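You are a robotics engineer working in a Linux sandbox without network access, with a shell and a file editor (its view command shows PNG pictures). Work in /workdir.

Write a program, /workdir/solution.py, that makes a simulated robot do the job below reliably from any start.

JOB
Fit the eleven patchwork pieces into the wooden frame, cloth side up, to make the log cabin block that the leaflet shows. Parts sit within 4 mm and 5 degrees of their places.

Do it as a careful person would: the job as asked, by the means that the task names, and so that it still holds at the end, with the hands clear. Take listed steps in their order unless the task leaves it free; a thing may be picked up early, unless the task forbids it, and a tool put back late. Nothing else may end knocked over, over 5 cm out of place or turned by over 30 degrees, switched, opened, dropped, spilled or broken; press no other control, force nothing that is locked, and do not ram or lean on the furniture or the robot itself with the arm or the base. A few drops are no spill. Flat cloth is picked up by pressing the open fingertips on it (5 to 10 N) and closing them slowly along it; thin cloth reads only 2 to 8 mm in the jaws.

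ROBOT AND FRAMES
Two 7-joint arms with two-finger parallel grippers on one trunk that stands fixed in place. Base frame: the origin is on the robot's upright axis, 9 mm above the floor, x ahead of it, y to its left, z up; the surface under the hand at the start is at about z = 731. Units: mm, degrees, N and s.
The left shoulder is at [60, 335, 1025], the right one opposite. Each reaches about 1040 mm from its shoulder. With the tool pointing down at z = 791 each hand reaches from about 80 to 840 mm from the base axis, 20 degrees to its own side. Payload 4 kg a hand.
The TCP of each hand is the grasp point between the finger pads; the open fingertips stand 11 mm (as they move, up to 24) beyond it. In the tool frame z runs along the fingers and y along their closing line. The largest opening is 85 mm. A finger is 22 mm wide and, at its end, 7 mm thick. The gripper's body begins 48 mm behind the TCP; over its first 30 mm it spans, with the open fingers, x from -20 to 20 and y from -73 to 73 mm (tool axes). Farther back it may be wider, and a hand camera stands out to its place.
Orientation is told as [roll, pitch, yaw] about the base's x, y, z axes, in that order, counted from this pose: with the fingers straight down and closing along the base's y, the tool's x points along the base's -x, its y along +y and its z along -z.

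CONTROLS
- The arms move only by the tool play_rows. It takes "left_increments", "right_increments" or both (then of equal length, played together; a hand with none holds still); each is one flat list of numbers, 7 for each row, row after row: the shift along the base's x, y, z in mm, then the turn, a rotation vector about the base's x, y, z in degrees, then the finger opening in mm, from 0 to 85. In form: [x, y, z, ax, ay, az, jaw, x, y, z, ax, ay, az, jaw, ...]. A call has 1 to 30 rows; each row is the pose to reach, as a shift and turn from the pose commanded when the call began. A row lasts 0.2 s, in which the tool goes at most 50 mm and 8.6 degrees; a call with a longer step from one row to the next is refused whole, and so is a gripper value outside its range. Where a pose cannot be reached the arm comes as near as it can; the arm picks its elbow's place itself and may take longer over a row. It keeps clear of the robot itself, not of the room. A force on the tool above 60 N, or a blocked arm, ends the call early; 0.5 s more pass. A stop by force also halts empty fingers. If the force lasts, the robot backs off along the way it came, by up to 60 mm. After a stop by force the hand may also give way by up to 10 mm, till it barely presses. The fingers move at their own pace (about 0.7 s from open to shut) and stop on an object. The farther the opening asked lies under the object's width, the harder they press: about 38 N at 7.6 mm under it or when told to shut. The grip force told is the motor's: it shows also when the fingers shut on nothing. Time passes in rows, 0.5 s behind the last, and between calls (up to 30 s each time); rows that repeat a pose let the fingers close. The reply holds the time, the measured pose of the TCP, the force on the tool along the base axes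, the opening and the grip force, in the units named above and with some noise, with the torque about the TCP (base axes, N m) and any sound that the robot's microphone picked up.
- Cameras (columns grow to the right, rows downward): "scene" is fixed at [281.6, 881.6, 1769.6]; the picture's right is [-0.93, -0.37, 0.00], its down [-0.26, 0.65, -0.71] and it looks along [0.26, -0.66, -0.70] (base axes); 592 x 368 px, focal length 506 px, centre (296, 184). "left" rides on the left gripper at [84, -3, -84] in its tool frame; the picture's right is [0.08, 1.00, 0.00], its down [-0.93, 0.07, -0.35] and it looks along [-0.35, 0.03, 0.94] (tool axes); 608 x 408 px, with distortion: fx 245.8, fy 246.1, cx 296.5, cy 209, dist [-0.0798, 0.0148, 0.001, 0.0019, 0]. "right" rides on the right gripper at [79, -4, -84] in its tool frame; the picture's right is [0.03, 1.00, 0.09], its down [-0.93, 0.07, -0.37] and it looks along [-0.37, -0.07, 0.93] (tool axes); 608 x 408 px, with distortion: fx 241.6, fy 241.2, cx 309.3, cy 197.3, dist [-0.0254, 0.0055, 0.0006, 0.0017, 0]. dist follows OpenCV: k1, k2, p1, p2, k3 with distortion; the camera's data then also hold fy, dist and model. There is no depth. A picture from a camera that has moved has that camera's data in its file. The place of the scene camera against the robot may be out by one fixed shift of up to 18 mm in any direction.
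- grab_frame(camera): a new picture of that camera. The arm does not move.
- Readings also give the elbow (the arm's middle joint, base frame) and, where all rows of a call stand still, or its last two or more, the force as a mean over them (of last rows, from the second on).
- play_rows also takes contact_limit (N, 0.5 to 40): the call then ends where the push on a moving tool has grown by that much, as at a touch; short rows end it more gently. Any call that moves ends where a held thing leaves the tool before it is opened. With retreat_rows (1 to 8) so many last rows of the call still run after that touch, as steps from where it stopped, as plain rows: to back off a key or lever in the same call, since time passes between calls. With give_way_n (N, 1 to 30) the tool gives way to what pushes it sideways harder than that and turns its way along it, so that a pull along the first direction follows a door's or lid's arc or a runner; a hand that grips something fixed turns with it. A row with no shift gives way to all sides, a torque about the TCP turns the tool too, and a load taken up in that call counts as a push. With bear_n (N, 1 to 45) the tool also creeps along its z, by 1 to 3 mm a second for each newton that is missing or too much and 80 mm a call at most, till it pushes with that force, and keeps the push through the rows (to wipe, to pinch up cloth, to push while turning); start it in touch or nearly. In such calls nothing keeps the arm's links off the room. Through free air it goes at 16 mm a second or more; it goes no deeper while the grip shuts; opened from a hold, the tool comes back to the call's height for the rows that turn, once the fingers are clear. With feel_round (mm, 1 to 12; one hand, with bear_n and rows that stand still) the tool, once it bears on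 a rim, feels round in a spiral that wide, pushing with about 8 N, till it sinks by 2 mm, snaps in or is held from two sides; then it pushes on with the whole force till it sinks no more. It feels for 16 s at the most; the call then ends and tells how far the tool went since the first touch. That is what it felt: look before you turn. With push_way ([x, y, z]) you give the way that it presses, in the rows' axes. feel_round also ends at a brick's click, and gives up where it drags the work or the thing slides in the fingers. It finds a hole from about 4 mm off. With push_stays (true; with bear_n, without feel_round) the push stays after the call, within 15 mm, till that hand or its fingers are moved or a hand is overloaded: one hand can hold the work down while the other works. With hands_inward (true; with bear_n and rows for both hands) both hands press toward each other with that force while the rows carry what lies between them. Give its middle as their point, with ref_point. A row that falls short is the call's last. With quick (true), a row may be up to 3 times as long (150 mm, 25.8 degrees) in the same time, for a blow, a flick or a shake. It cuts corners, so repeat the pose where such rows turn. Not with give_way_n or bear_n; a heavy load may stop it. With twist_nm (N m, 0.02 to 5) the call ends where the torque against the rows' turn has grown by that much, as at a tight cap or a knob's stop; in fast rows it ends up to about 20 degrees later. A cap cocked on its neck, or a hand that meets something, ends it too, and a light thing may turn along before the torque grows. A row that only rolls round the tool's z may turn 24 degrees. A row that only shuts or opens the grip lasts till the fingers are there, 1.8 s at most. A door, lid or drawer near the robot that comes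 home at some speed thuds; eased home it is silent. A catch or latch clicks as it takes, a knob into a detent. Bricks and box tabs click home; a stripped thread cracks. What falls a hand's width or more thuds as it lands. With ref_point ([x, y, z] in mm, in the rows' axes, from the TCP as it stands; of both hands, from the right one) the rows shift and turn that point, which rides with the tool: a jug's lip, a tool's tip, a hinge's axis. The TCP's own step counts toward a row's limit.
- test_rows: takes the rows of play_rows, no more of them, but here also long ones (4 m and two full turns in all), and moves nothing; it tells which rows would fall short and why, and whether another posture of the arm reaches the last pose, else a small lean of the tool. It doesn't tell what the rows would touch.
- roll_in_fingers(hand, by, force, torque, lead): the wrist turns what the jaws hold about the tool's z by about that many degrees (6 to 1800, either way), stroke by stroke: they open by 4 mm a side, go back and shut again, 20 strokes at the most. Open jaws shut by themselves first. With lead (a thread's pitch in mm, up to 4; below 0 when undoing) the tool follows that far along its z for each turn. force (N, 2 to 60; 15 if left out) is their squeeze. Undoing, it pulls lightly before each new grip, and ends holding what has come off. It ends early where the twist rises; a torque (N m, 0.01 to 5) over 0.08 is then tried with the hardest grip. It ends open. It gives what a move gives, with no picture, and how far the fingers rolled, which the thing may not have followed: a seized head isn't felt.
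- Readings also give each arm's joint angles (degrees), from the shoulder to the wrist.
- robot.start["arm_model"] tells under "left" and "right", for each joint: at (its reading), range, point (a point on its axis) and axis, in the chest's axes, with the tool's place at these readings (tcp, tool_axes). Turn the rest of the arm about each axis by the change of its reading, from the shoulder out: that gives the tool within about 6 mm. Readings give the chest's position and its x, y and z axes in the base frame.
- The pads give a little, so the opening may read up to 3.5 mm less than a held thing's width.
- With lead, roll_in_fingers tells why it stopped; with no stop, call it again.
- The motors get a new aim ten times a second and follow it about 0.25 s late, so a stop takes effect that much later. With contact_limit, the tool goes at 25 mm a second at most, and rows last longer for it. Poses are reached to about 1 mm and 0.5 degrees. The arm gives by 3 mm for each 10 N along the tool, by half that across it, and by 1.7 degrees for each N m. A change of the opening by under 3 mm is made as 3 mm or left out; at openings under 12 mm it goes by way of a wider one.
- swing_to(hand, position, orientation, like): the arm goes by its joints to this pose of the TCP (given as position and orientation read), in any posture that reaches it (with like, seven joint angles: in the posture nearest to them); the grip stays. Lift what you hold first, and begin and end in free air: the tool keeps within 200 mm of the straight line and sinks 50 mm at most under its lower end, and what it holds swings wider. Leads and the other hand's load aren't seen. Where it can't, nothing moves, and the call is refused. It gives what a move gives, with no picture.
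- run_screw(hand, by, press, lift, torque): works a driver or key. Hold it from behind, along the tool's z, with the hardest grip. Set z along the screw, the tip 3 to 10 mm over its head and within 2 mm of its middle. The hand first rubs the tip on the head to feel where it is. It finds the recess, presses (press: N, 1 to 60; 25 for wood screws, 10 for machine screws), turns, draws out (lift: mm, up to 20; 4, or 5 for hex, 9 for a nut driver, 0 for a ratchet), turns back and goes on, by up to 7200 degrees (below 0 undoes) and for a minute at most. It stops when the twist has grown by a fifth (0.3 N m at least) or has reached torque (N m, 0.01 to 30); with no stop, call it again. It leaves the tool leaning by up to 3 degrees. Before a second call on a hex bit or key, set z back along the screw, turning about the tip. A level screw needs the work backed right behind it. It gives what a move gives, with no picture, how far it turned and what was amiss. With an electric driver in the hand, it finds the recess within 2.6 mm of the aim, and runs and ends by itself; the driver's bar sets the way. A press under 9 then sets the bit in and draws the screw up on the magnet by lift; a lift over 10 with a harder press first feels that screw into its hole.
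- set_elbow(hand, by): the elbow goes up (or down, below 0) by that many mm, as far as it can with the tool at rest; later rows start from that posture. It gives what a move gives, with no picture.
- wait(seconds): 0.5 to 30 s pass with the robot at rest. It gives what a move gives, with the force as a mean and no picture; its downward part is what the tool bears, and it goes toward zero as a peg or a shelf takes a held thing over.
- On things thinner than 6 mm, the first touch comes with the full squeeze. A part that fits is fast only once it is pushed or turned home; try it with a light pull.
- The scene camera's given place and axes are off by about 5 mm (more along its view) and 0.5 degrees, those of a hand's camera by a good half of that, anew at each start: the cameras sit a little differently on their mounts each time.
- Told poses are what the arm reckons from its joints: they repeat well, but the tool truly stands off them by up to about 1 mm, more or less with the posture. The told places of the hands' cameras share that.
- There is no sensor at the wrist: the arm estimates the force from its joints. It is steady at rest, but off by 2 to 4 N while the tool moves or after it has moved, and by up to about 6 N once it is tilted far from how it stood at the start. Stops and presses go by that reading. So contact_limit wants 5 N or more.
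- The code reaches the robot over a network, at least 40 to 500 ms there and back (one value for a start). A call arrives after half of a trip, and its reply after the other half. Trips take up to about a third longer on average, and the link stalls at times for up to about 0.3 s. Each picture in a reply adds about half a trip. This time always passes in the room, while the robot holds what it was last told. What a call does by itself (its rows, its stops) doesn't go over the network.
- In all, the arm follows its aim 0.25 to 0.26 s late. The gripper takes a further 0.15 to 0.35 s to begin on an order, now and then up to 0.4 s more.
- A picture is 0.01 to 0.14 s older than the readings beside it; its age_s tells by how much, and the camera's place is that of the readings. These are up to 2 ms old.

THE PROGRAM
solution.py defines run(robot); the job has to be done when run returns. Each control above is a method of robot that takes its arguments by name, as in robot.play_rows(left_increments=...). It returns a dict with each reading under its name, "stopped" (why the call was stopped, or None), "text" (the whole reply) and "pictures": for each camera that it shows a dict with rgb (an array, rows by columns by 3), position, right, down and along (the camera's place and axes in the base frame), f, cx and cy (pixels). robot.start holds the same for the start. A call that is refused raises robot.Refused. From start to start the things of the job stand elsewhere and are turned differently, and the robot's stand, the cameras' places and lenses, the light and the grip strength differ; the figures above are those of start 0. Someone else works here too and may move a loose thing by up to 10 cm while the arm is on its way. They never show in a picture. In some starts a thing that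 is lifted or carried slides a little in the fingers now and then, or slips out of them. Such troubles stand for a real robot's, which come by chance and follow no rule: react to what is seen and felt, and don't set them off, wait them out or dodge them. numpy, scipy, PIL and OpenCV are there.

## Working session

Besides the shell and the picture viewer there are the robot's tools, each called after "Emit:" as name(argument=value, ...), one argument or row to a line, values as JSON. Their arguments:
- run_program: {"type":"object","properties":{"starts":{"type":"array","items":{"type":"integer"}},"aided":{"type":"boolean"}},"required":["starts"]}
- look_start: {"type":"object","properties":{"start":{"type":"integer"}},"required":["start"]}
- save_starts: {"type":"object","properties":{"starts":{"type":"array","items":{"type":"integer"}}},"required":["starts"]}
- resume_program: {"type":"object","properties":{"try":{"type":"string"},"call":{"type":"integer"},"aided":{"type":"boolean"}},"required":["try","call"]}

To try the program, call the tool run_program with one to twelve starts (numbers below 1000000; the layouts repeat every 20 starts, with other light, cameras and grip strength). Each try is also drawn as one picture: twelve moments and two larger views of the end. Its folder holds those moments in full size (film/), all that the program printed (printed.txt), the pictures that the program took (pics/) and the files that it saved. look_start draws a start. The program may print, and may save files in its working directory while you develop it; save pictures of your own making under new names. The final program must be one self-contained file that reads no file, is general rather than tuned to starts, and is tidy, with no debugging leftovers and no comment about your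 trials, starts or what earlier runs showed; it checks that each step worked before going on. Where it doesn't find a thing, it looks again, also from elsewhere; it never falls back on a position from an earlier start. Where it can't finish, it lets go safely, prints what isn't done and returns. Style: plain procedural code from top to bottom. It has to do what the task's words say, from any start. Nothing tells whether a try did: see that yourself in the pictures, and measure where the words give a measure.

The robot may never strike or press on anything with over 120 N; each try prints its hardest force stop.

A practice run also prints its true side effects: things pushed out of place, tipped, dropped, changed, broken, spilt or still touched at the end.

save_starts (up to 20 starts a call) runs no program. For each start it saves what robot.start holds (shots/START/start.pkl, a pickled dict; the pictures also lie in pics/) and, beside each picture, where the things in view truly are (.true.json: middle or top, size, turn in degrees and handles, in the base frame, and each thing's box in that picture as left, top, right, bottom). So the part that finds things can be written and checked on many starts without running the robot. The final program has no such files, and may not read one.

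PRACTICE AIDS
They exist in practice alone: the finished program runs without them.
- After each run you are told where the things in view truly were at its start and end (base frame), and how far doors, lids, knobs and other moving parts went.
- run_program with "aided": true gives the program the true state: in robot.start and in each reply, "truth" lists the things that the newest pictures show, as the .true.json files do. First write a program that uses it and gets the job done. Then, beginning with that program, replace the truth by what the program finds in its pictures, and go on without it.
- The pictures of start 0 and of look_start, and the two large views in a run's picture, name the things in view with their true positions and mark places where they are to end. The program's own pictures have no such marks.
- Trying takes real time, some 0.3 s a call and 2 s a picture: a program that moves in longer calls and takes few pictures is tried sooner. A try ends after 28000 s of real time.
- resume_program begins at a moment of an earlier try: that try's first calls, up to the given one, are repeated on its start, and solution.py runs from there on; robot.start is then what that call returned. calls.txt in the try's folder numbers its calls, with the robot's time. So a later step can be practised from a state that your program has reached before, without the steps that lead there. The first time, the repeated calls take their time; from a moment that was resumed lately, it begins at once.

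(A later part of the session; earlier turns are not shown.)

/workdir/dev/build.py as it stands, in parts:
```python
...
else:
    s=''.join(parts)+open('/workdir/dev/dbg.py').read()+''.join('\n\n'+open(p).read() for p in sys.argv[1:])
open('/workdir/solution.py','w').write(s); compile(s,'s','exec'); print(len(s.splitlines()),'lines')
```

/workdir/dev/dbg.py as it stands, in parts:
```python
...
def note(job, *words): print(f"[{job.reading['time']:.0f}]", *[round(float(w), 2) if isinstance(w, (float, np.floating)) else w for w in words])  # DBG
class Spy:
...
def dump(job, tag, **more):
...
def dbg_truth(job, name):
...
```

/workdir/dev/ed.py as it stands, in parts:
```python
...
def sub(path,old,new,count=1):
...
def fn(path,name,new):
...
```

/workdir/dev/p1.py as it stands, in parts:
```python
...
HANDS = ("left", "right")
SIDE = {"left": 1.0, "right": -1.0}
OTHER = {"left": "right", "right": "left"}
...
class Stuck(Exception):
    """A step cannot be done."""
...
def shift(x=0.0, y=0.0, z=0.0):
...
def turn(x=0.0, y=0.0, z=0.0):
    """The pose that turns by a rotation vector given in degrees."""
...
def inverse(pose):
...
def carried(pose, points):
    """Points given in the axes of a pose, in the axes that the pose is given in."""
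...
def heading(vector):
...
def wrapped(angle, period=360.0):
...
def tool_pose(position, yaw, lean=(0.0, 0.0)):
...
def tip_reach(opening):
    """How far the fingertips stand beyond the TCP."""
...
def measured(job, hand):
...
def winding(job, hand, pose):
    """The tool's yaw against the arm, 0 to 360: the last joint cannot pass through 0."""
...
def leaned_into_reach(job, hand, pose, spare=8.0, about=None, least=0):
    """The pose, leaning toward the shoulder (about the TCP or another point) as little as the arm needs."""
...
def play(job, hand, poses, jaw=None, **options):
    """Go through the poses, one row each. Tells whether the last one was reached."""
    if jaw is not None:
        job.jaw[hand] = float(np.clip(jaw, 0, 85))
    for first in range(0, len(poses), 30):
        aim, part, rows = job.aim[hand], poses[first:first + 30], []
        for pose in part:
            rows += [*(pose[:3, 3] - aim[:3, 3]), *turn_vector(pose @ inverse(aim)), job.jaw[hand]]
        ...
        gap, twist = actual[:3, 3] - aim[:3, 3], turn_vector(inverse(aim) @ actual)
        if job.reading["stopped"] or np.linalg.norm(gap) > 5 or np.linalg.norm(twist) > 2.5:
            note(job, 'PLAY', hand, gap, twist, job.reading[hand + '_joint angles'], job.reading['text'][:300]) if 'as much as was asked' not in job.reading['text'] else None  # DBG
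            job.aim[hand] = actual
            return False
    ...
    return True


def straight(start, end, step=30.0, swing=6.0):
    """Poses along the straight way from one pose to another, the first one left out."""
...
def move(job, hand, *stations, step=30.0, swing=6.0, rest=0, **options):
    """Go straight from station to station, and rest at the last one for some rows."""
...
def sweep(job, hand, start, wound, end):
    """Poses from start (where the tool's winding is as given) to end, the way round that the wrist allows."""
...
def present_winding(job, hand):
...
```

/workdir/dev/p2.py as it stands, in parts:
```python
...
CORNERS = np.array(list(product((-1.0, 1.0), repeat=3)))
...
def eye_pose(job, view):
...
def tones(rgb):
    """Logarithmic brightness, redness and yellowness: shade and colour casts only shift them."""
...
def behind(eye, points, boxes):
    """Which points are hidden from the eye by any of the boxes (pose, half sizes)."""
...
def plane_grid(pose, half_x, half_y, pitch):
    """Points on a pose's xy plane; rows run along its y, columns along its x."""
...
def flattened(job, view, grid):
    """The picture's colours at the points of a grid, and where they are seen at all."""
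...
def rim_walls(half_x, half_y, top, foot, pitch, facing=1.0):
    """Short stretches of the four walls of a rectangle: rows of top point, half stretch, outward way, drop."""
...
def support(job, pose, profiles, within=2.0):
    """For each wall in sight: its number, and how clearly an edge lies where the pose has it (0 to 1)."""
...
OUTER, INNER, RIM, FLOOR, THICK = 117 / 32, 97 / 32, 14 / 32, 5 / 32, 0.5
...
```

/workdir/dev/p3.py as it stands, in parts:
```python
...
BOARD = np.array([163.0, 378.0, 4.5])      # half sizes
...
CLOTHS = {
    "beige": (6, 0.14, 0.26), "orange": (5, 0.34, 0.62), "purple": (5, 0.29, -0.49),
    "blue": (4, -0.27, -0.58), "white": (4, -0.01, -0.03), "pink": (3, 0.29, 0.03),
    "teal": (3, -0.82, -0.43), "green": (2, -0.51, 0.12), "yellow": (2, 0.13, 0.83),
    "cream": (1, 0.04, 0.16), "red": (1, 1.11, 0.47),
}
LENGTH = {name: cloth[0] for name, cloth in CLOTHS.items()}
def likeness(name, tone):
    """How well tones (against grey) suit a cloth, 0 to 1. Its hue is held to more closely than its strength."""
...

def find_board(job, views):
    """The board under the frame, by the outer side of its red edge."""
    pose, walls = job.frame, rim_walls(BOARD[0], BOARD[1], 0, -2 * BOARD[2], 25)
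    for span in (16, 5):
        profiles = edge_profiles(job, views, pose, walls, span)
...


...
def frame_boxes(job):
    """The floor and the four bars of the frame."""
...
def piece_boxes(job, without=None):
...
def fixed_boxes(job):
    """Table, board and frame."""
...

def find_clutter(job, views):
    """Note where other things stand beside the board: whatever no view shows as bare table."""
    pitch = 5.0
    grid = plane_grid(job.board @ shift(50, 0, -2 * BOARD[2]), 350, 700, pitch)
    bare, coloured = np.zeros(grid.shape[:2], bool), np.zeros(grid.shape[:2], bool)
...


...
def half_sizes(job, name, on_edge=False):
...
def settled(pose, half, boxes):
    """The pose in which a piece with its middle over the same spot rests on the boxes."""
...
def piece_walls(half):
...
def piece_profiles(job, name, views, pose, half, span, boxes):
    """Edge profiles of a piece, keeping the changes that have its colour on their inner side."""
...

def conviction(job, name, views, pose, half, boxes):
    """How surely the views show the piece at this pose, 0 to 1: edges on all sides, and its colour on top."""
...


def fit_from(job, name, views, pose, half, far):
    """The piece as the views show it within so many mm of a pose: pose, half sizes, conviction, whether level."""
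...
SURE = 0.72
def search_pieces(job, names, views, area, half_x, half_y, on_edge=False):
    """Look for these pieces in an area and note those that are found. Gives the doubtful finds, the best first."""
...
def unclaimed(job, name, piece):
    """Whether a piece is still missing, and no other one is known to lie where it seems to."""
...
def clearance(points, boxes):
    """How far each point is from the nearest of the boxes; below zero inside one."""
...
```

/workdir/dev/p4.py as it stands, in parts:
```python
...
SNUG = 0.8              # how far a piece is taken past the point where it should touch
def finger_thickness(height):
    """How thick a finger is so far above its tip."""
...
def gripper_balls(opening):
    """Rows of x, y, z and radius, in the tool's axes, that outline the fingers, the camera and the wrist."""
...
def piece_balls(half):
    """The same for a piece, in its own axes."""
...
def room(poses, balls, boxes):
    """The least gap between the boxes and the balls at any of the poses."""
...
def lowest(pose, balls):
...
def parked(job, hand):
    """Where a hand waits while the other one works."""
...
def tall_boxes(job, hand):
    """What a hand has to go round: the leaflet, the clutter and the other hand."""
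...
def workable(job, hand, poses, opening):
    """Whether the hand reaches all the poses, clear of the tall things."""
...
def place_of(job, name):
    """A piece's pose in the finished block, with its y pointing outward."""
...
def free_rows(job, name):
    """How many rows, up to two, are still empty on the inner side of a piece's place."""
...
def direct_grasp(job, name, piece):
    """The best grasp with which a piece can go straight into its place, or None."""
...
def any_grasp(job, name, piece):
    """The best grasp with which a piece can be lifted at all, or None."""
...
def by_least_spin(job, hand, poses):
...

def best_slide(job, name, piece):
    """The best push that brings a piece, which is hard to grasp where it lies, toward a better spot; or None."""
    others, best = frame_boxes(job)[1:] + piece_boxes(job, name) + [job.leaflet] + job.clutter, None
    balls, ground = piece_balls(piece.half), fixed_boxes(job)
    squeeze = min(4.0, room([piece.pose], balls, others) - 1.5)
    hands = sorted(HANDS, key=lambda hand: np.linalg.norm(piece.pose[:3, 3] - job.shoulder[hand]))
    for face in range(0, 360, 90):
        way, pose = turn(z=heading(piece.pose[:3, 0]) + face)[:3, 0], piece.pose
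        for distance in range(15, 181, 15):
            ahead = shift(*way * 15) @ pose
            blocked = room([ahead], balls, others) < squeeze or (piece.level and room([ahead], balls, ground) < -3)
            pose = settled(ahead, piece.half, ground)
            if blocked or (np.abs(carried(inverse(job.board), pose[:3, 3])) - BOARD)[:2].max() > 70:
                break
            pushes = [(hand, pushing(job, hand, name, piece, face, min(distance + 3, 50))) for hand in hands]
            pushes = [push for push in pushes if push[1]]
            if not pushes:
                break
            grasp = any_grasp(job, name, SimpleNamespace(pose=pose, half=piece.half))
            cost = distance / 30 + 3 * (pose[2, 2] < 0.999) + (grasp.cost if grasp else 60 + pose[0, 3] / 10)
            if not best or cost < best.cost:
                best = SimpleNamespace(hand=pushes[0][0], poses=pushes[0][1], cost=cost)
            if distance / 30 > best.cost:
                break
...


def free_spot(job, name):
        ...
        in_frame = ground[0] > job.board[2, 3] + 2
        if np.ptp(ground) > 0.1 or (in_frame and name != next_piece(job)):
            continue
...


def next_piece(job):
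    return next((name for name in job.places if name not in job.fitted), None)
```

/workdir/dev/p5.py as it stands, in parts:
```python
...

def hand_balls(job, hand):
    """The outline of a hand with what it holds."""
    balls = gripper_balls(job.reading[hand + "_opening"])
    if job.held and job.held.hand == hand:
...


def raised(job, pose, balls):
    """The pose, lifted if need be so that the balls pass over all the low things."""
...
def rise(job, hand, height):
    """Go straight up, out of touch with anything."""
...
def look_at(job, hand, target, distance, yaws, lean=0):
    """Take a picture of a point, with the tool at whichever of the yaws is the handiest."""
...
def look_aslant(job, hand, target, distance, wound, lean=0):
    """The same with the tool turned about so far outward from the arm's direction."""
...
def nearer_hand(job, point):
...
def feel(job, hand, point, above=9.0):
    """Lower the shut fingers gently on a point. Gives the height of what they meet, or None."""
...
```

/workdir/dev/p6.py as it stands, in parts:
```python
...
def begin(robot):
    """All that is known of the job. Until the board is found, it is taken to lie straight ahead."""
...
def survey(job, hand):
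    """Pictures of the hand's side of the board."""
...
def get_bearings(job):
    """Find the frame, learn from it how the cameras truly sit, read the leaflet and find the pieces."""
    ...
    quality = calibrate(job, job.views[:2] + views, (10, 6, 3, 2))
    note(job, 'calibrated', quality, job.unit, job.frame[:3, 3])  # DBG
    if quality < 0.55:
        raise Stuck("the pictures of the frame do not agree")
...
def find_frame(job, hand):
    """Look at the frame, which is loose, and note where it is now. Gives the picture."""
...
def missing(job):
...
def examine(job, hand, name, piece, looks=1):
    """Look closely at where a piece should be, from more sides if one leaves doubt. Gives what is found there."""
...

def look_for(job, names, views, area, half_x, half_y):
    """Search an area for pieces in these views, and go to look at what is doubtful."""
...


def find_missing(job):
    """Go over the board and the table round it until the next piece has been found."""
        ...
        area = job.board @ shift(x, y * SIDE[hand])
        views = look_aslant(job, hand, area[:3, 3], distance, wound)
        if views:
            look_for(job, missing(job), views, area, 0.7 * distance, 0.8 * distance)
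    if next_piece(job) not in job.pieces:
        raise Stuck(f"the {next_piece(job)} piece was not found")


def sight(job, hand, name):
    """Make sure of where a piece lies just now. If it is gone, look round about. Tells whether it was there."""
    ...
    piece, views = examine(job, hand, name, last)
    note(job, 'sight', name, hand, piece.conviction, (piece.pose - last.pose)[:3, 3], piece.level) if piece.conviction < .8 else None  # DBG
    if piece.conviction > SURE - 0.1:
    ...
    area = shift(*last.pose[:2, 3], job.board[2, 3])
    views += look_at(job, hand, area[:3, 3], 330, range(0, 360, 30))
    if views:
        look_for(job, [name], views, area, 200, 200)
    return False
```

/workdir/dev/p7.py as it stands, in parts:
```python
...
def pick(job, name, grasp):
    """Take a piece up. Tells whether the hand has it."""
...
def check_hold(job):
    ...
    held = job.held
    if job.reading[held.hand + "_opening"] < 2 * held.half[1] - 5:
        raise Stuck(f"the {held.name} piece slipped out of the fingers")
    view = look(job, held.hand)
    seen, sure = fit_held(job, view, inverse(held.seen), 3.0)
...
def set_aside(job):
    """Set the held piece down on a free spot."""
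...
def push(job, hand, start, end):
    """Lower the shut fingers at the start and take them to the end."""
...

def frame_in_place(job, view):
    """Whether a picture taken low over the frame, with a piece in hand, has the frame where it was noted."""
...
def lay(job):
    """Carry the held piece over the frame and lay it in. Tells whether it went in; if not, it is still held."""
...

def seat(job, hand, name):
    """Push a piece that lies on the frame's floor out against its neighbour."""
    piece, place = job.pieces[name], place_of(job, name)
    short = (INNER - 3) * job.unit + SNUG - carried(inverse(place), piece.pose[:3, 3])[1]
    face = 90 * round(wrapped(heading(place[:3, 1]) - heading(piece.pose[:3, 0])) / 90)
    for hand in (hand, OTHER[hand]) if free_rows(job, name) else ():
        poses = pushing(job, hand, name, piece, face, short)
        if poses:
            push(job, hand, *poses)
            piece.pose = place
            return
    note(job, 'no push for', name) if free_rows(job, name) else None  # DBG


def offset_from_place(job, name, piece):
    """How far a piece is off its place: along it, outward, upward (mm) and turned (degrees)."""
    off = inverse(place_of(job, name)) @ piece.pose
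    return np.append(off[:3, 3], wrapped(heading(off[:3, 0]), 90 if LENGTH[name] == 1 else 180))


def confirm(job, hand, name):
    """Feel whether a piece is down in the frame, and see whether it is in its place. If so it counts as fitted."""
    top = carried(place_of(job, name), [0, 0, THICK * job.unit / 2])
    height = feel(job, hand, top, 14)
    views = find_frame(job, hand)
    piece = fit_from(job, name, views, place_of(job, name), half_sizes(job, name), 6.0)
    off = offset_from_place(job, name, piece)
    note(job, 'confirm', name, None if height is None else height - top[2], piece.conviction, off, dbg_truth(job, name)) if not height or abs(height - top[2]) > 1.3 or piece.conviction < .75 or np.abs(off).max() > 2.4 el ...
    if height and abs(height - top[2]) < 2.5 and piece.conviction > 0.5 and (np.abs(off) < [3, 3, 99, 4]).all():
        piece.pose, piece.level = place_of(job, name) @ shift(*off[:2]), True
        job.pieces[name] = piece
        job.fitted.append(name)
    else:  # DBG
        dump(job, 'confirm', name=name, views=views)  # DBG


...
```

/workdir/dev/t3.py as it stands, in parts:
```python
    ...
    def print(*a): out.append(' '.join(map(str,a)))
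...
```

View /workdir/dev/v.png

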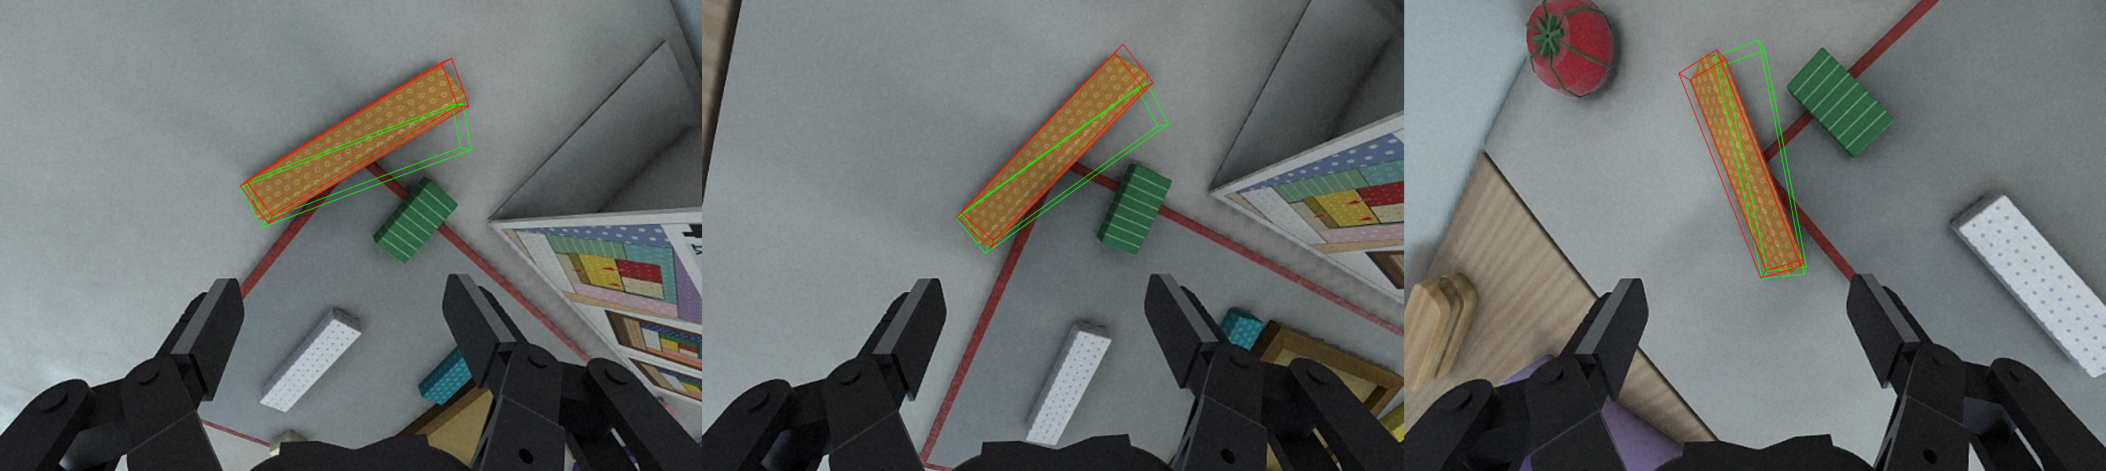

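```bash
cd /workdir && cat dev/x1.py | head -70; for r in 007_start3 007_start7 008_start18 008_start42 009_start3; do echo == $r; cut -c1-200 runs/$r/printed.txt | head -24; done
```

```text
def run(robot):
    job=truejob(robot); T=job.T; h='left'; n='white'
    for depth in (2,4,6,8,10,12,14):
        t=T[n]; P=shift(*t['centre'])@turn(z=t['yaw']); way=P[:3,1]*(1 if depth%4 else -1)
        tool=tool_pose(P[:3,3]-way*36+[0,0,8-depth+24.3],t['yaw']+(180 if abs(wrapped(t['yaw']))<60 else 0))
        travel(job,h,shift(z=25)@tool,0)
        move(job,h,tool,shift(*way*17)@tool,step=4,rest=1)
        job.upd(robot.grab_frame(camera=h)); m=measured(job,h)
        print(depth,'thick',(np.array(T[n]['centre'])-m[:3,3]-24*m[:3,2])@way-job.unit/2,m[2,3]-24.3-T[n]['foot_top_z'][1])
        move(job,h,shift(*way*14)@tool,shift(*way*14+[0,0,30])@tool,step=10)
== 007_start3
yellow {'name': 'yellow patchwork strip', 'centre': [792.0, 335.0, 760.0], 'size': [64.0, 32.0, 16.0], 'yaw': 108.0, 'tilt': 17, 'foot_top_z': [745.0, 775.0]} (array([ 0., -3.]), np.float64(90.0035447
time: 23.4
left_position: [801.5, 335.2, 790.6]
left_orientation: [-2.8, 0.2, 90.1]
left_wrist_force: [0.6, -0.3, 1.6]
left_torque: [-0.01, 0.01, -0.02]
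left_opening: 0.0
left_grip_force: 18.1
left_joint angles: [-1.7, 78.9, -11.8, 13.0, 11.5, 85.6, 89.0]
left_elbow: [472.0, 348.0, 1106.9]
right_position: [489.8, -460.1, 919.2]
right_orientation: [0.3, 0.0, -49.8]
right_wrist_force: [0.2, -1.5, 1.4]
right_torque: [0.1, 0.03, 0.15]
right_opening: 85.2
right_grip_force: 0.1
right_joint angles: [-8.7, 26.3, 12.1, 97.6, -6.7, 56.6, 153.5]
right_elbow: [244.0, -364.0, 1401.0]
left joints allow a turn about the tool's z of: [90.0, -270.0]
chest position: [0.1, -0.0, 1024.9]
chest axes: [[1.0, 0.0, 0.0], [0.0, 1.0, 0.0], [0.0, 0.0, 1.0]]
stopped in row 10 (left hand): the force on the tool changed by as much as was asked; the commanded pose now lies on the row's line, as far along as the tool got
[792.0, 335.0, 760.0] 108.0 17
time: 27.2
== 007_start7
pink {'name': 'pink patchwork strip', 'centre': [848.0, -204.0, 759.0], 'size': [94.0, 31.0, 16.0], 'yaw': 86.0, 'tilt': 21, 'foot_top_z': [744.0, 773.0]} (array([  2.4, -14.8]), np.float64(-80.614747
time: 17.5
left_position: [490.2, 520.2, 924.5]
left_orientation: [0.2, 0.2, 49.9]
left_wrist_force: [0.5, 0.0, 0.5]
left_torque: [0.01, 0.09, -0.05]
left_opening: 85.2
left_grip_force: 0.2
left_joint angles: [-57.9, 42.0, -59.0, 90.7, 37.8, 69.6, 121.6]
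left_elbow: [200.1, 569.1, 1341.0]
right_position: [853.6, -211.9, 788.9]
right_orientation: [15.2, 0.2, -80.8]
right_wrist_force: [0.8, 2.1, 1.2]
right_torque: [-0.11, -0.05, 0.07]
right_opening: 0.0
right_grip_force: 33.0
right_joint angles: [5.4, 77.6, -19.8, 19.4, 20.0, 69.0, 87.2]
right_elbow: [469.1, -297.0, 1117.0]
right joints allow a turn about the tool's z of: [270.0, -90.0]
chest position: [-0.1, 0.1, 1024.9]
chest axes: [[1.0, 0.0, 0.0], [0.0, 1.0, 0.0], [0.0, 0.0, 1.0]]
stopped in row 11 (right hand): the force on the tool changed by as much as was asked; the commanded pose now lies on the row's line, as far along as the tool got
[848.0, -204.0, 759.0] 86.0 23
time: 21.7
== 008_start18
yellow {'name': 'yellow patchwork strip', 'centre': [834.0, -105.0, 751.0], 'size': [65.0, 32.0, 16.0], 'yaw': -80.0, 'tilt': 0, 'foot_top_z': [743.0, 759.0]} (array([  4.6, -15.3]), np.float64(-73.45
[834.3, -104.5, 783.1] [-1.8, 0.0, 1.6]
[834.0, -105.0, 751.0] -80.0 0
[846.5, -200.1, 783.0] [-1.1, 4.6, 7.5]
[848.0, -181.0, 751.0] -79.0 0
aim [ 846.5 -200.1  783. ] [ 846.5 -200.1  783. ]
aim [ 845.  -203.8  816.2] [ 845.  -203.8  816.2]
[847.0, -184.0, 751.0] -79.0 0
== 008_start42
blue {'name': 'blue patchwork strip', 'centre': [881.0, 249.0, 757.0], 'size': [126.0, 31.0, 16.0], 'yaw': -85.0, 'tilt': 0, 'foot_top_z': [749.0, 764.0]} (array([ -2. , -18.9]), np.float64(84.0200579
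[880.3, 248.5, 788.6] [-0.7, 1.2, 0.7]
[881.0, 248.0, 756.0] -85.0 0
[865.7, 261.1, 788.4] [4.5, -0.8, 6.9]
[867.0, 260.0, 756.0] -85.0 0
aim [865.7 261.1 788.4] [865.7 261.1 788.4]
aim [862.3 262.8 819.3] [862.3 262.8 819.3]
[863.0, 262.0, 757.0] -84.0 0
== 009_start3
2 thick 4.720563298508413 -1.6999999999999318
4 thick 6.488330251474821 -4.2999999999999545
6 thick 6.20548753900016 -5.599999999999909
8 thick 9.699133564151357 -7.399999999999977
10 thick 11.716330779057884 -10.0
12 thick 12.002302377304684 -12.299999999999955
14 thick 12.600514934470695 -14.399999999999977
```

```bash
cd /workdir && tail -32 runs/008_start18/solution.py | cut -c1-220; for r in 007_start3 007_start7; do grep '^\[\|_position\|wrist_force' runs/$r/printed.txt | grep -v "$( [ $r = 007_start3 ] && echo right || echo left)" | tr '\n' ' '; echo; done
```

```text
def run(robot):
    job=truejob(robot); T=job.T
    n={625:'yellow',669:'pink',718:'blue',684:'yellow'}[int(job.frame[0,3])]
    t=T[n]; half=half_sizes(job,n); P=settled(shift(*t['centre'])@turn(z=t['yaw']),half,fixed_boxes(job))
    B=inverse(job.board)@P; h='left' if B[1,3]>0 else 'right'
    way=job.board[:3,:3]@([0,-100,0] if int(job.frame[0,3])==684 else [-20,10,0])
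    top=carried(P,[0,0,half[2]]); balls=gripper_balls(0)
    tool=leaned_into_reach(job,h,tool_pose(top+[0,0,24],heading(top-job.shoulder[h])+SIDE[h]*90),6,top)
    pts=carried(tool,balls[:120,:3]); d=(pts-top)@P[:3,2]; c=pts[d<d.min()+1].mean(0)
    tool=shift(*top-c)@tool
    print(n,t,lean_and_yaw(tool))
    travel(job,h,shift(z=12)@tool,0)
    move(job,h,shift(z=-8)@tool,step=2,contact_limit=5); print(job.reading[h+'_position'],job.reading[h+'_wrist_force'])
    job.upd(robot.grab_frame(camera=h)); print(T[n]['centre'],T[n]['yaw'],T[n]['tilt'])
    move(job,h,shift(*way)@job.aim[h],step=4,bear_n=7,push_way=[0,0,-1]); print(job.reading[h+'_position'],job.reading[h+'_wrist_force'])
    job.upd(robot.grab_frame(camera=h)); print(T[n]['centre'],T[n]['yaw'],T[n]['tilt'])
    print('aim',job.aim[h][:3,3],measured(job,h)[:3,3])
    move(job,h,shift(z=40)@job.aim[h]); print('aim',job.aim[h][:3,3],measured(job,h)[:3,3])
    job.upd(robot.grab_frame(camera=h)); print(T[n]['centre'],T[n]['yaw'],T[n]['tilt'])
    if int(job.frame[0,3])!=625: return
    # underside
    for m in CLOTHS:
        if m in T: job.pieces[m]=SimpleNamespace(pose=shift(*T[m]['centre'])@turn(z=T[m]['yaw']),half=half_sizes(job,m),level=True)
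    m='teal'; pc=job.pieces[m]; g=any_grasp(job,m,pc); h=g.hand
    travel(job,h,approach(pc,g,40),g.opening); move(job,h,g.tool,step=5); play(job,h,[g.tool]*3,job.unit-10)
    job.held=SimpleNamespace(hand=h,half=pc.half,hold=g.hold)
    travel(job,h,tool_pose([560,SIDE[h]*100,950],SIDE[h]*90))
    move(job,h,tool_pose([560,0,950],SIDE[h]*90,(-SIDE[h]*90,0))); print(job.reading[h+'_position'],job.reading[h+'_joint angles'])
    o=OTHER[h]
    play(job,o,route(job,o,tool_pose([560,SIDE[o]*300,950],SIDE[o]*90)))
    move(job,o,tool_pose([560,SIDE[o]*90,950],SIDE[o]*90,(-SIDE[o]*90,0)),jaw=85); print(job.reading[o+'_position'],job.reading[o+'_joint angles'])
    robot.grab_frame(camera=o); robot.grab_frame(camera=h); robot.grab_frame(camera='scene')
left_position: [801.5, 335.2, 790.6] left_wrist_force: [0.6, -0.3, 1.6] [792.0, 335.0, 760.0] 108.0 17 left_position: [754.0, 332.7, 794.7] left_wrist_force: [6.3, -0.8, 7.5] [768.0, 335.0, 764.0] 110.0 4 [768.0, 335.0, 763.0] 110.0 0 [560.9, 0.0, 950.7] [-33.6, 90.2, -74.3, 92.6, -23.1, 34.3, 118.5] [559.8, -90.0, 950.7] [-17.9, 61.9, -15.9, 93.5, -74.9, 81.9, 152.0] 
right_position: [853.6, -211.9, 788.9] right_wrist_force: [0.8, 2.1, 1.2] [848.0, -204.0, 759.0] 86.0 23 right_position: [806.5, -212.8, 793.3] right_wrist_force: [2.4, 1.2, 5.8] [809.0, -204.0, 762.0] 85.0 0 [805.0, -205.0, 762.0] 85.0 0 
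```

```bash
cd /workdir && export OMP_NUM_THREADS=1 && cat > dev/e.py <<'E'
from ed import *
sub('dev/p1.py','''        if job.reading["stopped"] or np.linalg.norm(gap) > 5 or np.linalg.norm(twist) > 2.5:
            note(job, 'PLAY', hand, gap, twist, job.reading[hand + '_joint angles'], job.reading['text'][:300]) if 'as much as was asked' not in job.reading['text'] else None  # DBG
''','''        if job.held and job.held.hand == hand and job.reading[hand + "_opening"] < 2 * job.held.half[1] - 6:
            note(job, 'SLIP', job.reading['stopped'], actual[:3, 3])  # DBG
            job.aim[hand] = actual
            raise Stuck(f"the {part_with(job).name} piece slipped out of the fingers")
        if job.reading["stopped"] or np.linalg.norm(gap) > 5 or np.linalg.norm(twist) > 2.5:
            note(job, 'PLAY', hand, gap, twist, job.reading[hand + '_joint angles'], job.reading[hand + '_wrist_force'], job.reading['text'].split('chest axes')[-1].split(']]')[-1][:200].strip()) if 'as much as was asked' not in job.reading['text'] and 'bear_n' not in options else None  # DBG
''')
fn('dev/p3.py','conviction','''
def colour_matches(job, name, views, pose, half, boxes):
    """For each square of a piece's top in sight, how well its colour suits the cloth, 0 to 1."""
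    matches = []
    for view, cell in product(views, np.arange(LENGTH[name]) - (LENGTH[name] - 1) / 2):
        grid = plane_grid(pose @ shift(cell * job.unit, 0, half[2]), job.unit / 2 - 3, half[1] - 3, 2.0)
        rgb, seen = flattened(job, view, grid)
        if seen.mean() > 0.6 and not behind(eye_pose(job, view)[:3, 3], grid[::4, ::4], boxes).any():
            matches.append(min(1.0, 2.5 * likeness(name, tones(rgb[seen].mean(0)) - job.grey[view.hand])))
    return matches


def conviction(job, name, views, pose, half, boxes):
    """How surely the views show the piece at this pose, 0 to 1: edges on all sides, and its colour on top."""
    index, clear = support(job, pose, piece_profiles(job, name, views, pose, half, 2.5, boxes))
    outward = piece_walls(half)[index, 2]
    sides = [clear[outward @ way > 0.5] for way in ((1, 0, 0), (-1, 0, 0), (0, 1, 0), (0, -1, 0))]
    sides = [side.mean() if len(side) else 0.35 for side in sides]
    colours = colour_matches(job, name, views, pose, half, boxes)
    job.why = (np.array(sides), np.array(colours))  # DBG
    return (np.mean(sides) + min(sides) / 2) / 1.5 * np.mean(colours) if colours else 0.0
''')
fn('dev/p4.py','pushing','''
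def fingertips(height):
    """Points on the edges of the shut fingers, up to so far above their tips, in the tool's axes."""
    return np.array([(x, y * finger_thickness(up), tip_reach(0) - up)
                     for x, y, up in product(np.linspace(-11, 11, 9), (-1, 0, 1), np.arange(0, height + 0.1, 0.5))])


def pushing(job, hand, name, piece, along, distance):
    """Where the shut fingers begin and end to push a piece so far along its y, at a spot along it; or None.

    Only their last few mm are upright: higher up, their backs would press the piece down.
    """
    way, edge = piece.pose[:3, 1], carried(piece.pose, [along, -piece.half[1], piece.half[2]])
    point, boxes = edge - 10 * way - [0, 0, 5.3], fixed_boxes(job) + piece_boxes(job, name)
    poses = [poking(job, hand, point, heading(way) + quarter, distance * way) for quarter in (90, -90)]
    for pose in by_least_spin(job, hand, poses):
        tips = carried(pose, fingertips(6))
        if tips[:, 2].min() < point[2] + 0.5:
            touch = edge @ way - (tips[tips[:, 2] < edge[2]] @ way).max()
            start, end = shift(*way * (touch - 3.5)) @ pose, shift(*way * (touch + distance)) @ pose
            if (room([start, end], gripper_balls(0), boxes) > 1
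                    and workable(job, hand, [shift(z=30) @ start, start, end], 0)):
                return start, end
    return None


def dragging(job, name, piece, way):
    """The hand and the pose in which its shut fingers press on a piece's top to draw it along; or None."""
    top, boxes = carried(piece.pose, [0, 0, piece.half[2]]), frame_boxes(job) + piece_boxes(job, name)
    for hand in sorted(HANDS, key=lambda hand: np.linalg.norm(top - job.shoulder[hand])):
        poses = [poking(job, hand, top, heading(piece.pose[:3, 0]) + quarter, way) for quarter in range(0, 360, 90)]
        for pose in by_least_spin(job, hand, poses[::2]) + poses[1::2]:
            tips = carried(pose, fingertips(0))
            over = (tips - top) @ piece.pose[:3, 2]
            start = shift(*top - tips[over < over.min() + 1].mean(0)) @ pose
            stations = [start, shift(*way) @ start, shift(z=30) @ start]
            if (lowest(start, gripper_balls(0)) > top[2] - 8 and workable(job, hand, stations, 0)
                    and room(stations, gripper_balls(0), boxes) > -1):
                return hand, start
    return None
''')
fn('dev/p4.py','poking','''
def poking(job, hand, point, yaw, onward=(0.0, 0.0, 0.0)):
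    """The pose of the shut fingers with their tips on a point, as upright as lets them go onward from there."""
    outward = (point - job.shoulder[hand]) * [1, 1, 0]
    spare = 8 + max(0.0, outward @ onward / np.linalg.norm(outward))
    pose = leaned_into_reach(job, hand, tool_pose(point + [0, 0, tip_reach(0)], yaw), spare, point)
    return shift(z=point[2] - lowest(pose, gripper_balls(0))) @ pose
''')
fn('dev/p4.py','best_slide','''
def best_slide(job, name, piece):
    """The best stroke that draws a piece, which is hard to grasp where it lies, toward a better spot; or None."""
    others, best = frame_boxes(job)[1:] + piece_boxes(job, name) + [job.leaflet] + job.clutter, None
    balls, ground = piece_balls(piece.half), fixed_boxes(job) + piece_boxes(job, name)
    squeeze = min(4.0, room([piece.pose], balls, others) - 1.5)
    for angle in range(0, 360, 45):
        way, pose = turn(z=heading(piece.pose[:3, 0]) + angle)[:3, 0], piece.pose
        longest = min(60.0, 2 * piece.half[1 if angle % 180 else 0])
        for distance in range(15, 181, 15):
            ahead = shift(*way * 15) @ pose
            blocked = room([ahead], balls, others) < squeeze or (pose[2, 2] > 0.999 and room([ahead], balls, ground) < -3)
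            pose, stroke = settled(ahead, piece.half, ground), way * min(1.25 * distance + 8, longest)
            astray = (np.abs(carried(inverse(job.board), pose[:3, 3])) - BOARD)[:2].max() > 70
            press = None if blocked or astray else dragging(job, name, piece, stroke)
            if not press or (best and distance / 30 > best.cost):
                break
            grasp = any_grasp(job, name, SimpleNamespace(pose=pose, half=piece.half))
            cost = distance / 30 + 3 * (pose[2, 2] < 0.999) + (grasp.cost if grasp else 60 + pose[0, 3] / 10)
            if not best or cost < best.cost:
                best = SimpleNamespace(press=press, stroke=stroke, cost=cost)
    return best
''')
fn('dev/p4.py','next_piece','''
def next_piece(job):
    return next((name for name in job.places if name not in job.fitted), None)


def in_the_way(job):
    """A piece that lies over the inside of the frame before its turn, if there is one."""
    for name, piece in job.pieces.items():
        spots = carried(inverse(job.frame) @ piece.pose, piece_balls(piece.half)[:, :3])
        if name not in job.fitted + [next_piece(job)] and np.abs(spots[:, :2]).max(1).min() < INNER * job.unit:
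            return name
    return None
''')
fn('dev/p5.py','hand_balls','''
def hand_balls(job, hand, jaw=None):
    """The outline of a hand with what it holds; if it is about to open wider, as it will be then."""
    balls = gripper_balls(max(job.reading[hand + "_opening"], jaw or 0))
    if job.held and job.held.hand == hand:
        load = piece_balls(job.held.half)
        load[:, :3] = carried(inverse(job.held.hold), load[:, :3])
        balls = np.vstack([balls, load])
    return np.vstack([balls, gripper_balls(jaw)]) if jaw is not None else balls
'''.replace('''; if it is about to open wider, as it will be then''',''', both as it is and with the opening that it is about to take''').replace('''max(job.reading[hand + "_opening"], jaw or 0)''','''job.reading[hand + "_opening"]'''))
fn('dev/p5.py','route','''
def route(job, hand, goal, jaw=None):
    """Poses, one a row, that lead over the low things and round the tall ones to the goal."""
    balls, boxes = hand_balls(job, hand, jaw), tall_boxes(job, hand)
    ends = [raised(job, pose, balls) for pose in (job.aim[hand], goal)]
    home = np.append(carried(job.board, [-130, 110 * SIDE[hand], 0])[:2], 0)
    wanted, best = min(15.0, room(ends, balls, boxes) - 1), (-np.inf, [])
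    for part in (0, 0.2, 0.4, 0.7, 1):
        first, last = (shift(*part * (home - pose[:3, 3] * [1, 1, 0])) @ pose for pose in ends)
        wound = present_winding(job, hand) + wrapped(winding(job, hand, first) - winding(job, hand, ends[0]))
        stations = [first] + [raised(job, pose, balls) for pose in sweep(job, hand, first, wound, last)] + [ends[1]]
        free = room(stations, balls, boxes) - 20 * (not (6 < wound < 354 and 6 < winding(job, hand, last) < 354))
        if free > best[0]:
            best = free, stations
        if free > wanted:
            break
    note(job, 'tight route', best[0], wanted) if best[0] < min(4, wanted) else None  # DBG
    if best[0] < min(0.0, wanted - 3):
        raise Stuck(f"there is no free way for the {hand} hand")
    poses = [job.aim[hand]]
    for station in [ends[0]] + best[1] + [goal]:
        if not np.allclose(station, poses[-1], atol=0.003):
            poses += straight(poses[-1], station, 20.0 if station is goal or station is ends[0] else 42.0, 8.0)
    return poses[1:] + [goal]
''')
fn('dev/p5.py','travel','''
def go(job, hand, goal, jaw=None):
    """Take a hand to a pose in free air, with a second try if it merely falls short."""
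    for _ in range(2):
        if play(job, hand, route(job, hand, goal, jaw), jaw):
            return
        if job.reading["stopped"]:
            break
    raise Stuck(f"the {hand} hand did not arrive ({job.reading['stopped'] or 'it fell short'})")


def travel(job, hand, goal, jaw=None):
    """The same, with the other hand taken out of its way first."""
    other = OTHER[hand]
    if np.linalg.norm((job.aim[other] - parked(job, other))[:3, 3]) > 25:
        go(job, other, parked(job, other))
    go(job, hand, goal, jaw)
''')
sub('dev/p6.py','''    find_clutter(job, views)
    note(job, 'bearings', job.unit, job.frame[:3, 3], 'missing', missing(job))  # DBG
''','''    find_clutter(job, views)
    note(job, 'bearings', quality, job.unit, job.frame[:3, 3], 'missing', missing(job), dbg_clutter(job))  # DBG
    look_for(job, views, job.board, 300, 540)
''')
sub('dev/p6.py','''    note(job, 'calibrated', quality, job.unit, job.frame[:3, 3])  # DBG
''','')
fn('dev/p6.py','look_for','''
def look_for(job, views, area, half_x, half_y):
    """Search an area for the missing pieces, lying low or high, and go to look at what is doubtful."""
    doubtful = []
    for height in (0, -2 * BOARD[2], 10, 21):
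        if views and missing(job):
            doubtful += search_pieces(job, missing(job), views, area @ shift(z=height), half_x, half_y)
    visited = []
    for name, piece in sorted(doubtful, key=lambda entry: -entry[1].conviction):
        spot = piece.pose[:3, 3]
        earlier = [np.linalg.norm(spot - other) for whose, other in visited if whose == name]
        if unclaimed(job, name, piece) and len(earlier) < 2 and min(earlier, default=np.inf) > 20:
            visited.append((name, spot))
            piece = examine(job, nearer_hand(job, spot), name, piece, 2)[0]
            note(job, 'doubtful', name, piece.pose[:3, 3], piece.conviction, dbg_true(job, name))  # DBG
            if piece.conviction > SURE - 0.05 and unclaimed(job, name, piece):
                job.pieces[name] = piece


def take_stock(job):
    """Find the frame, the board and all the loose pieces afresh."""
    views = find_frame(job, nearer_hand(job, job.frame[:3, 3]))
    for hand in HANDS:
        views += survey(job, hand)
    find_board(job, views, job.board)
    job.pieces = {name: job.pieces[name] for name in job.fitted}
    look_for(job, views, job.board, 300, 540)
''')
sub('dev/p3.py','''def find_board(job, views):
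    """The board under the frame, by the outer side of its red edge."""
    pose, walls = job.frame, rim_walls(BOARD[0], BOARD[1], 0, -2 * BOARD[2], 25)
''','''def find_board(job, views, pose):
    """Note where the board lies, near a pose, by the outer side of its red edge."""
    walls = rim_walls(BOARD[0], BOARD[1], 0, -2 * BOARD[2], 25)
''')
sub('dev/p6.py','''    find_board(job, views)
''','''    find_board(job, views, job.frame)
''')
sub('dev/p6.py','''        views = look_aslant(job, hand, area[:3, 3], distance, wound)
        if views:
            look_for(job, missing(job), views, area, 0.7 * distance, 0.8 * distance)
''','''        look_for(job, look_aslant(job, hand, area[:3, 3], distance, wound), area, 0.7 * distance, 0.8 * distance)
''')
sub('dev/p6.py','''    views += look_at(job, hand, area[:3, 3], 330, range(0, 360, 30))
    if views:
        look_for(job, [name], views, area, 200, 200)
''','''    look_for(job, views + look_at(job, hand, area[:3, 3], 330, range(0, 360, 30)), area, 220, 220)
''')
sub('dev/p6.py','''(piece.pose - last.pose)[:3, 3], piece.level) if''','''(piece.pose - last.pose)[:3, 3], piece.level, dbg_true(job, name)) if''')
sub('dev/p7.py','''    if job.reading[held.hand + "_opening"] < 2 * held.half[1] - 5:
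        raise Stuck(f"the {held.name} piece slipped out of the fingers")
''','')
fn('dev/p7.py','release','''
def part_with(job):
    """Note the held piece where it should come to lie from here. Gives how it was held."""
    held, job.held = job.held, None
    pose = settled(measured(job, held.hand) @ inverse(held.hold), held.half, fixed_boxes(job) + piece_boxes(job))
    job.pieces[held.name] = SimpleNamespace(pose=pose, half=held.half, conviction=0.0, level=pose[2, 2] > 0.9999)
    return held


def release(job, wider):
    """Open the fingers by so much and draw them up."""
    held = part_with(job)
    play(job, held.hand, [job.aim[held.hand]] * 2, 2 * held.half[1] + wider)
    rise(job, held.hand, 30)
''')
sub('dev/p7.py','''def frame_in_place(job, view):''','''def drag(job, name, hand, start, stroke):
    """Press the shut fingers lightly on a piece's top and draw it along. It lags behind them a little."""
    piece = job.pieces[name]
    travel(job, hand, shift(z=12) @ start, 0)
    if not move(job, hand, shift(z=-8) @ start, step=2, contact_limit=5):
        move(job, hand, shift(*stroke) @ job.aim[hand], step=4, bear_n=7, push_way=[0, 0, -1])
        piece.pose = settled(shift(*0.8 * stroke) @ piece.pose, piece.half, fixed_boxes(job) + piece_boxes(job, name))
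    rise(job, hand, 30)


def frame_in_place(job, view):''')
fn('dev/p7.py','seat','')
fn('dev/p7.py','confirm','''
def seat(job, hand, name):
    """Push a piece that lies on the frame's floor out against its neighbour, by the end that lags."""
    off = offset_from_place(job, name, job.pieces[name])
    piece = SimpleNamespace(pose=place_of(job, name) @ shift(*off[:2]) @ turn(z=off[3]), half=half_sizes(job, name))
    along = -np.sign(off[3]) * (abs(off[3]) > 2) * (piece.half[0] - piece.half[1]) / 2
    for hand in (hand, OTHER[hand]) if free_rows(job, name) else ():
        poses = pushing(job, hand, name, piece, along, (INNER - 3) * job.unit + SNUG - off[1] - along * np.radians(off[3]))
        if poses:
            push(job, hand, *poses)
            job.pieces[name].pose = place_of(job, name)
            return
    note(job, 'no push for', name) if free_rows(job, name) else None  # DBG


def confirm(job, hand, name):
    """Feel whether a piece is down in the frame, and see whether it is in its place. If so it counts as fitted."""
    top = carried(place_of(job, name), [0, 0, THICK * job.unit / 2])
    height = feel(job, hand, top, 14)
    views = find_frame(job, hand)
    for other in list(job.fitted):
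        matches = colour_matches(job, other, views, place_of(job, other), half_sizes(job, other), ())
        if matches and np.mean(matches) < 0.3:
            note(job, 'no longer fitted', other, matches)  # DBG
            job.fitted.remove(other)
    piece = fit_from(job, name, views, place_of(job, name), half_sizes(job, name), 6.0)
    off = offset_from_place(job, name, piece)
    note(job, 'confirm', name, None if height is None else height - top[2], piece.conviction, off, dbg_truth(job, name)) if not height or abs(height - top[2]) > 1.6 or piece.conviction < .7 or np.abs(off).max() > 2.5 else None  # DBG
    if height and abs(height - top[2]) < 2.5 and piece.conviction > 0.5 and (np.abs(off) < [3, 3, 99, 4]).all():
        piece.pose, piece.level = place_of(job, name) @ shift(*off[:2]), True
        job.pieces[name] = piece
        job.fitted.append(name)
    else:  # DBG
        dump(job, 'confirm', name=name, views=views)  # DBG
''')
fn('dev/p7.py','advance','''
def correct(job, name):
    """Ease a piece home that lies nearly in its place. Tells whether it was near enough for that."""
    piece, place = job.pieces[name], place_of(job, name)
    off, hand = offset_from_place(job, name, piece), nearer_hand(job, place[:3, 3])
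    stroke = (place - piece.pose)[:3, 3] * [1.3, 1.3, 0]
    press = dragging(job, name, piece, stroke)
    if off[2] < 2.5 and abs(off[0]) < 4 and abs(off[1]) < job.unit and abs(off[3]) < 12:
        seat(job, hand, name)
    elif press and np.hypot(*off[:2]) < job.unit / 2 and abs(off[3]) < 5:
        drag(job, name, *press, stroke)
    else:
        return False
    note(job, 'corrected', name, off)  # DBG
    confirm(job, hand, name)
    return True


def relocate(job, name):
    """Bring a piece to where it lies level and free: lift it there, or draw it toward where it can be lifted."""
    piece = job.pieces[name]
    grasp = any_grasp(job, name, piece)
    slide = best_slide(job, name, piece) if not grasp or grasp.cost > 13 else None
    note(job, 'indirect', name, 'grasp', grasp and (grasp.hand, grasp.roll, round(grasp.cost)), 'slide', slide and (slide.press[0], round(slide.cost), slide.stroke[:2]))  # DBG
    if slide and (not grasp or slide.cost + 8 < grasp.cost):
        drag(job, name, *slide.press, slide.stroke)
    elif not grasp:
        raise Stuck(f"the {name} piece cannot be reached")
    elif pick(job, name, grasp):
        set_aside(job)


def advance(job, name, may_correct):
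    """Take the next step with a piece: into its place if that can be done, or else toward where it can."""
    piece, due = job.pieces[name], name == next_piece(job)
    grasp = direct_grasp(job, name, piece) if due and piece.level else None
    if not sight(job, grasp.hand if grasp else nearer_hand(job, piece.pose[:3, 3]), name):
        return
    if due and may_correct and correct(job, name):
        return
    piece = job.pieces[name]
    grasp = direct_grasp(job, name, piece) if due and piece.level else None
    note(job, 'direct', name, grasp.hand, grasp.cost, grasp.hold[:3, 3], grasp.opening) if grasp and grasp.cost > 8 else None  # DBG
    if not grasp:
        relocate(job, name)
    elif pick(job, name, grasp):
        if lay(job):
            seat(job, grasp.hand, name)
            confirm(job, grasp.hand, name)
        else:
            set_aside(job)
''')
open('dev/p8.py','w').write('''

# ------------------------------------------------------------------ the job

def work_on(job, attempt):
    """One more attempt at what is due."""
    if job.held:
        set_aside(job)
    if not job.places:
        get_bearings(job)
        return
    if attempt % 5 == 0:
        take_stock(job)
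    find_missing(job)
    advance(job, in_the_way(job) or next_piece(job), attempt % 3 != 1)


def put_down(job):
    """Lower what is held right where it is, until it touches, and let go."""
    hand = job.held.hand
    depth = lowest(job.aim[hand], hand_balls(job, hand)) - job.board[2, 3] + 2 * BOARD[2]
    move(job, hand, shift(z=-depth) @ job.aim[hand], step=4, contact_limit=6)
    release(job, 10)


def attempted(job, step, *arguments):
    """Carry out a step; if it cannot be done, say why."""
    try:
        step(job, *arguments)
    except (Stuck, job.robot.Refused) as trouble:
        print(f"Trouble: {trouble}")


def run(robot):
    robot = Spy(robot)  # DBG
    job, attempts = begin(robot), {}
    while len(job.fitted) < len(CLOTHS):
        due = next_piece(job)
        attempts[due] = attempts.get(due, 0) + 1
        if attempts[due] > (16 if due else 3):
            break
        attempted(job, work_on, attempts[due])
    for step in (set_aside, put_down):
        if job.held:
            attempted(job, step)
    for hand in HANDS:
        attempted(job, go, hand, parked(job, hand))
    dump(job, 'end')  # DBG
    left_out = [name for name in CLOTHS if name not in job.fitted]
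    print("Not fitted: " + ", ".join(left_out) if left_out else "All eleven pieces are fitted.")
''')
open('dev/dbg.py','a').write('''def dbg_true(job, name):
    t = job.robot.T.get(name)
    return ('true', t['centre'], t['yaw'], t['tilt']) if t else ''
def dbg_clutter(job):
    t = job.robot.T.get('pattern')
    if not t: return len(job.clutter)
    return 'binder out by', round(float(clearance(carried(shift(*t['centre']) @ turn(z=t['yaw']), CORNERS * t['size'] / 2 * [1, 1, .5])[np.argsort(carried(turn(z=t['yaw']), CORNERS * t['size'])[:, 0])[:4]], job.clutter).max()))
''')
E
PYTHONPATH=dev python3 dev/e.py; python3 dev/build.py
```

```text
1846 lines
```

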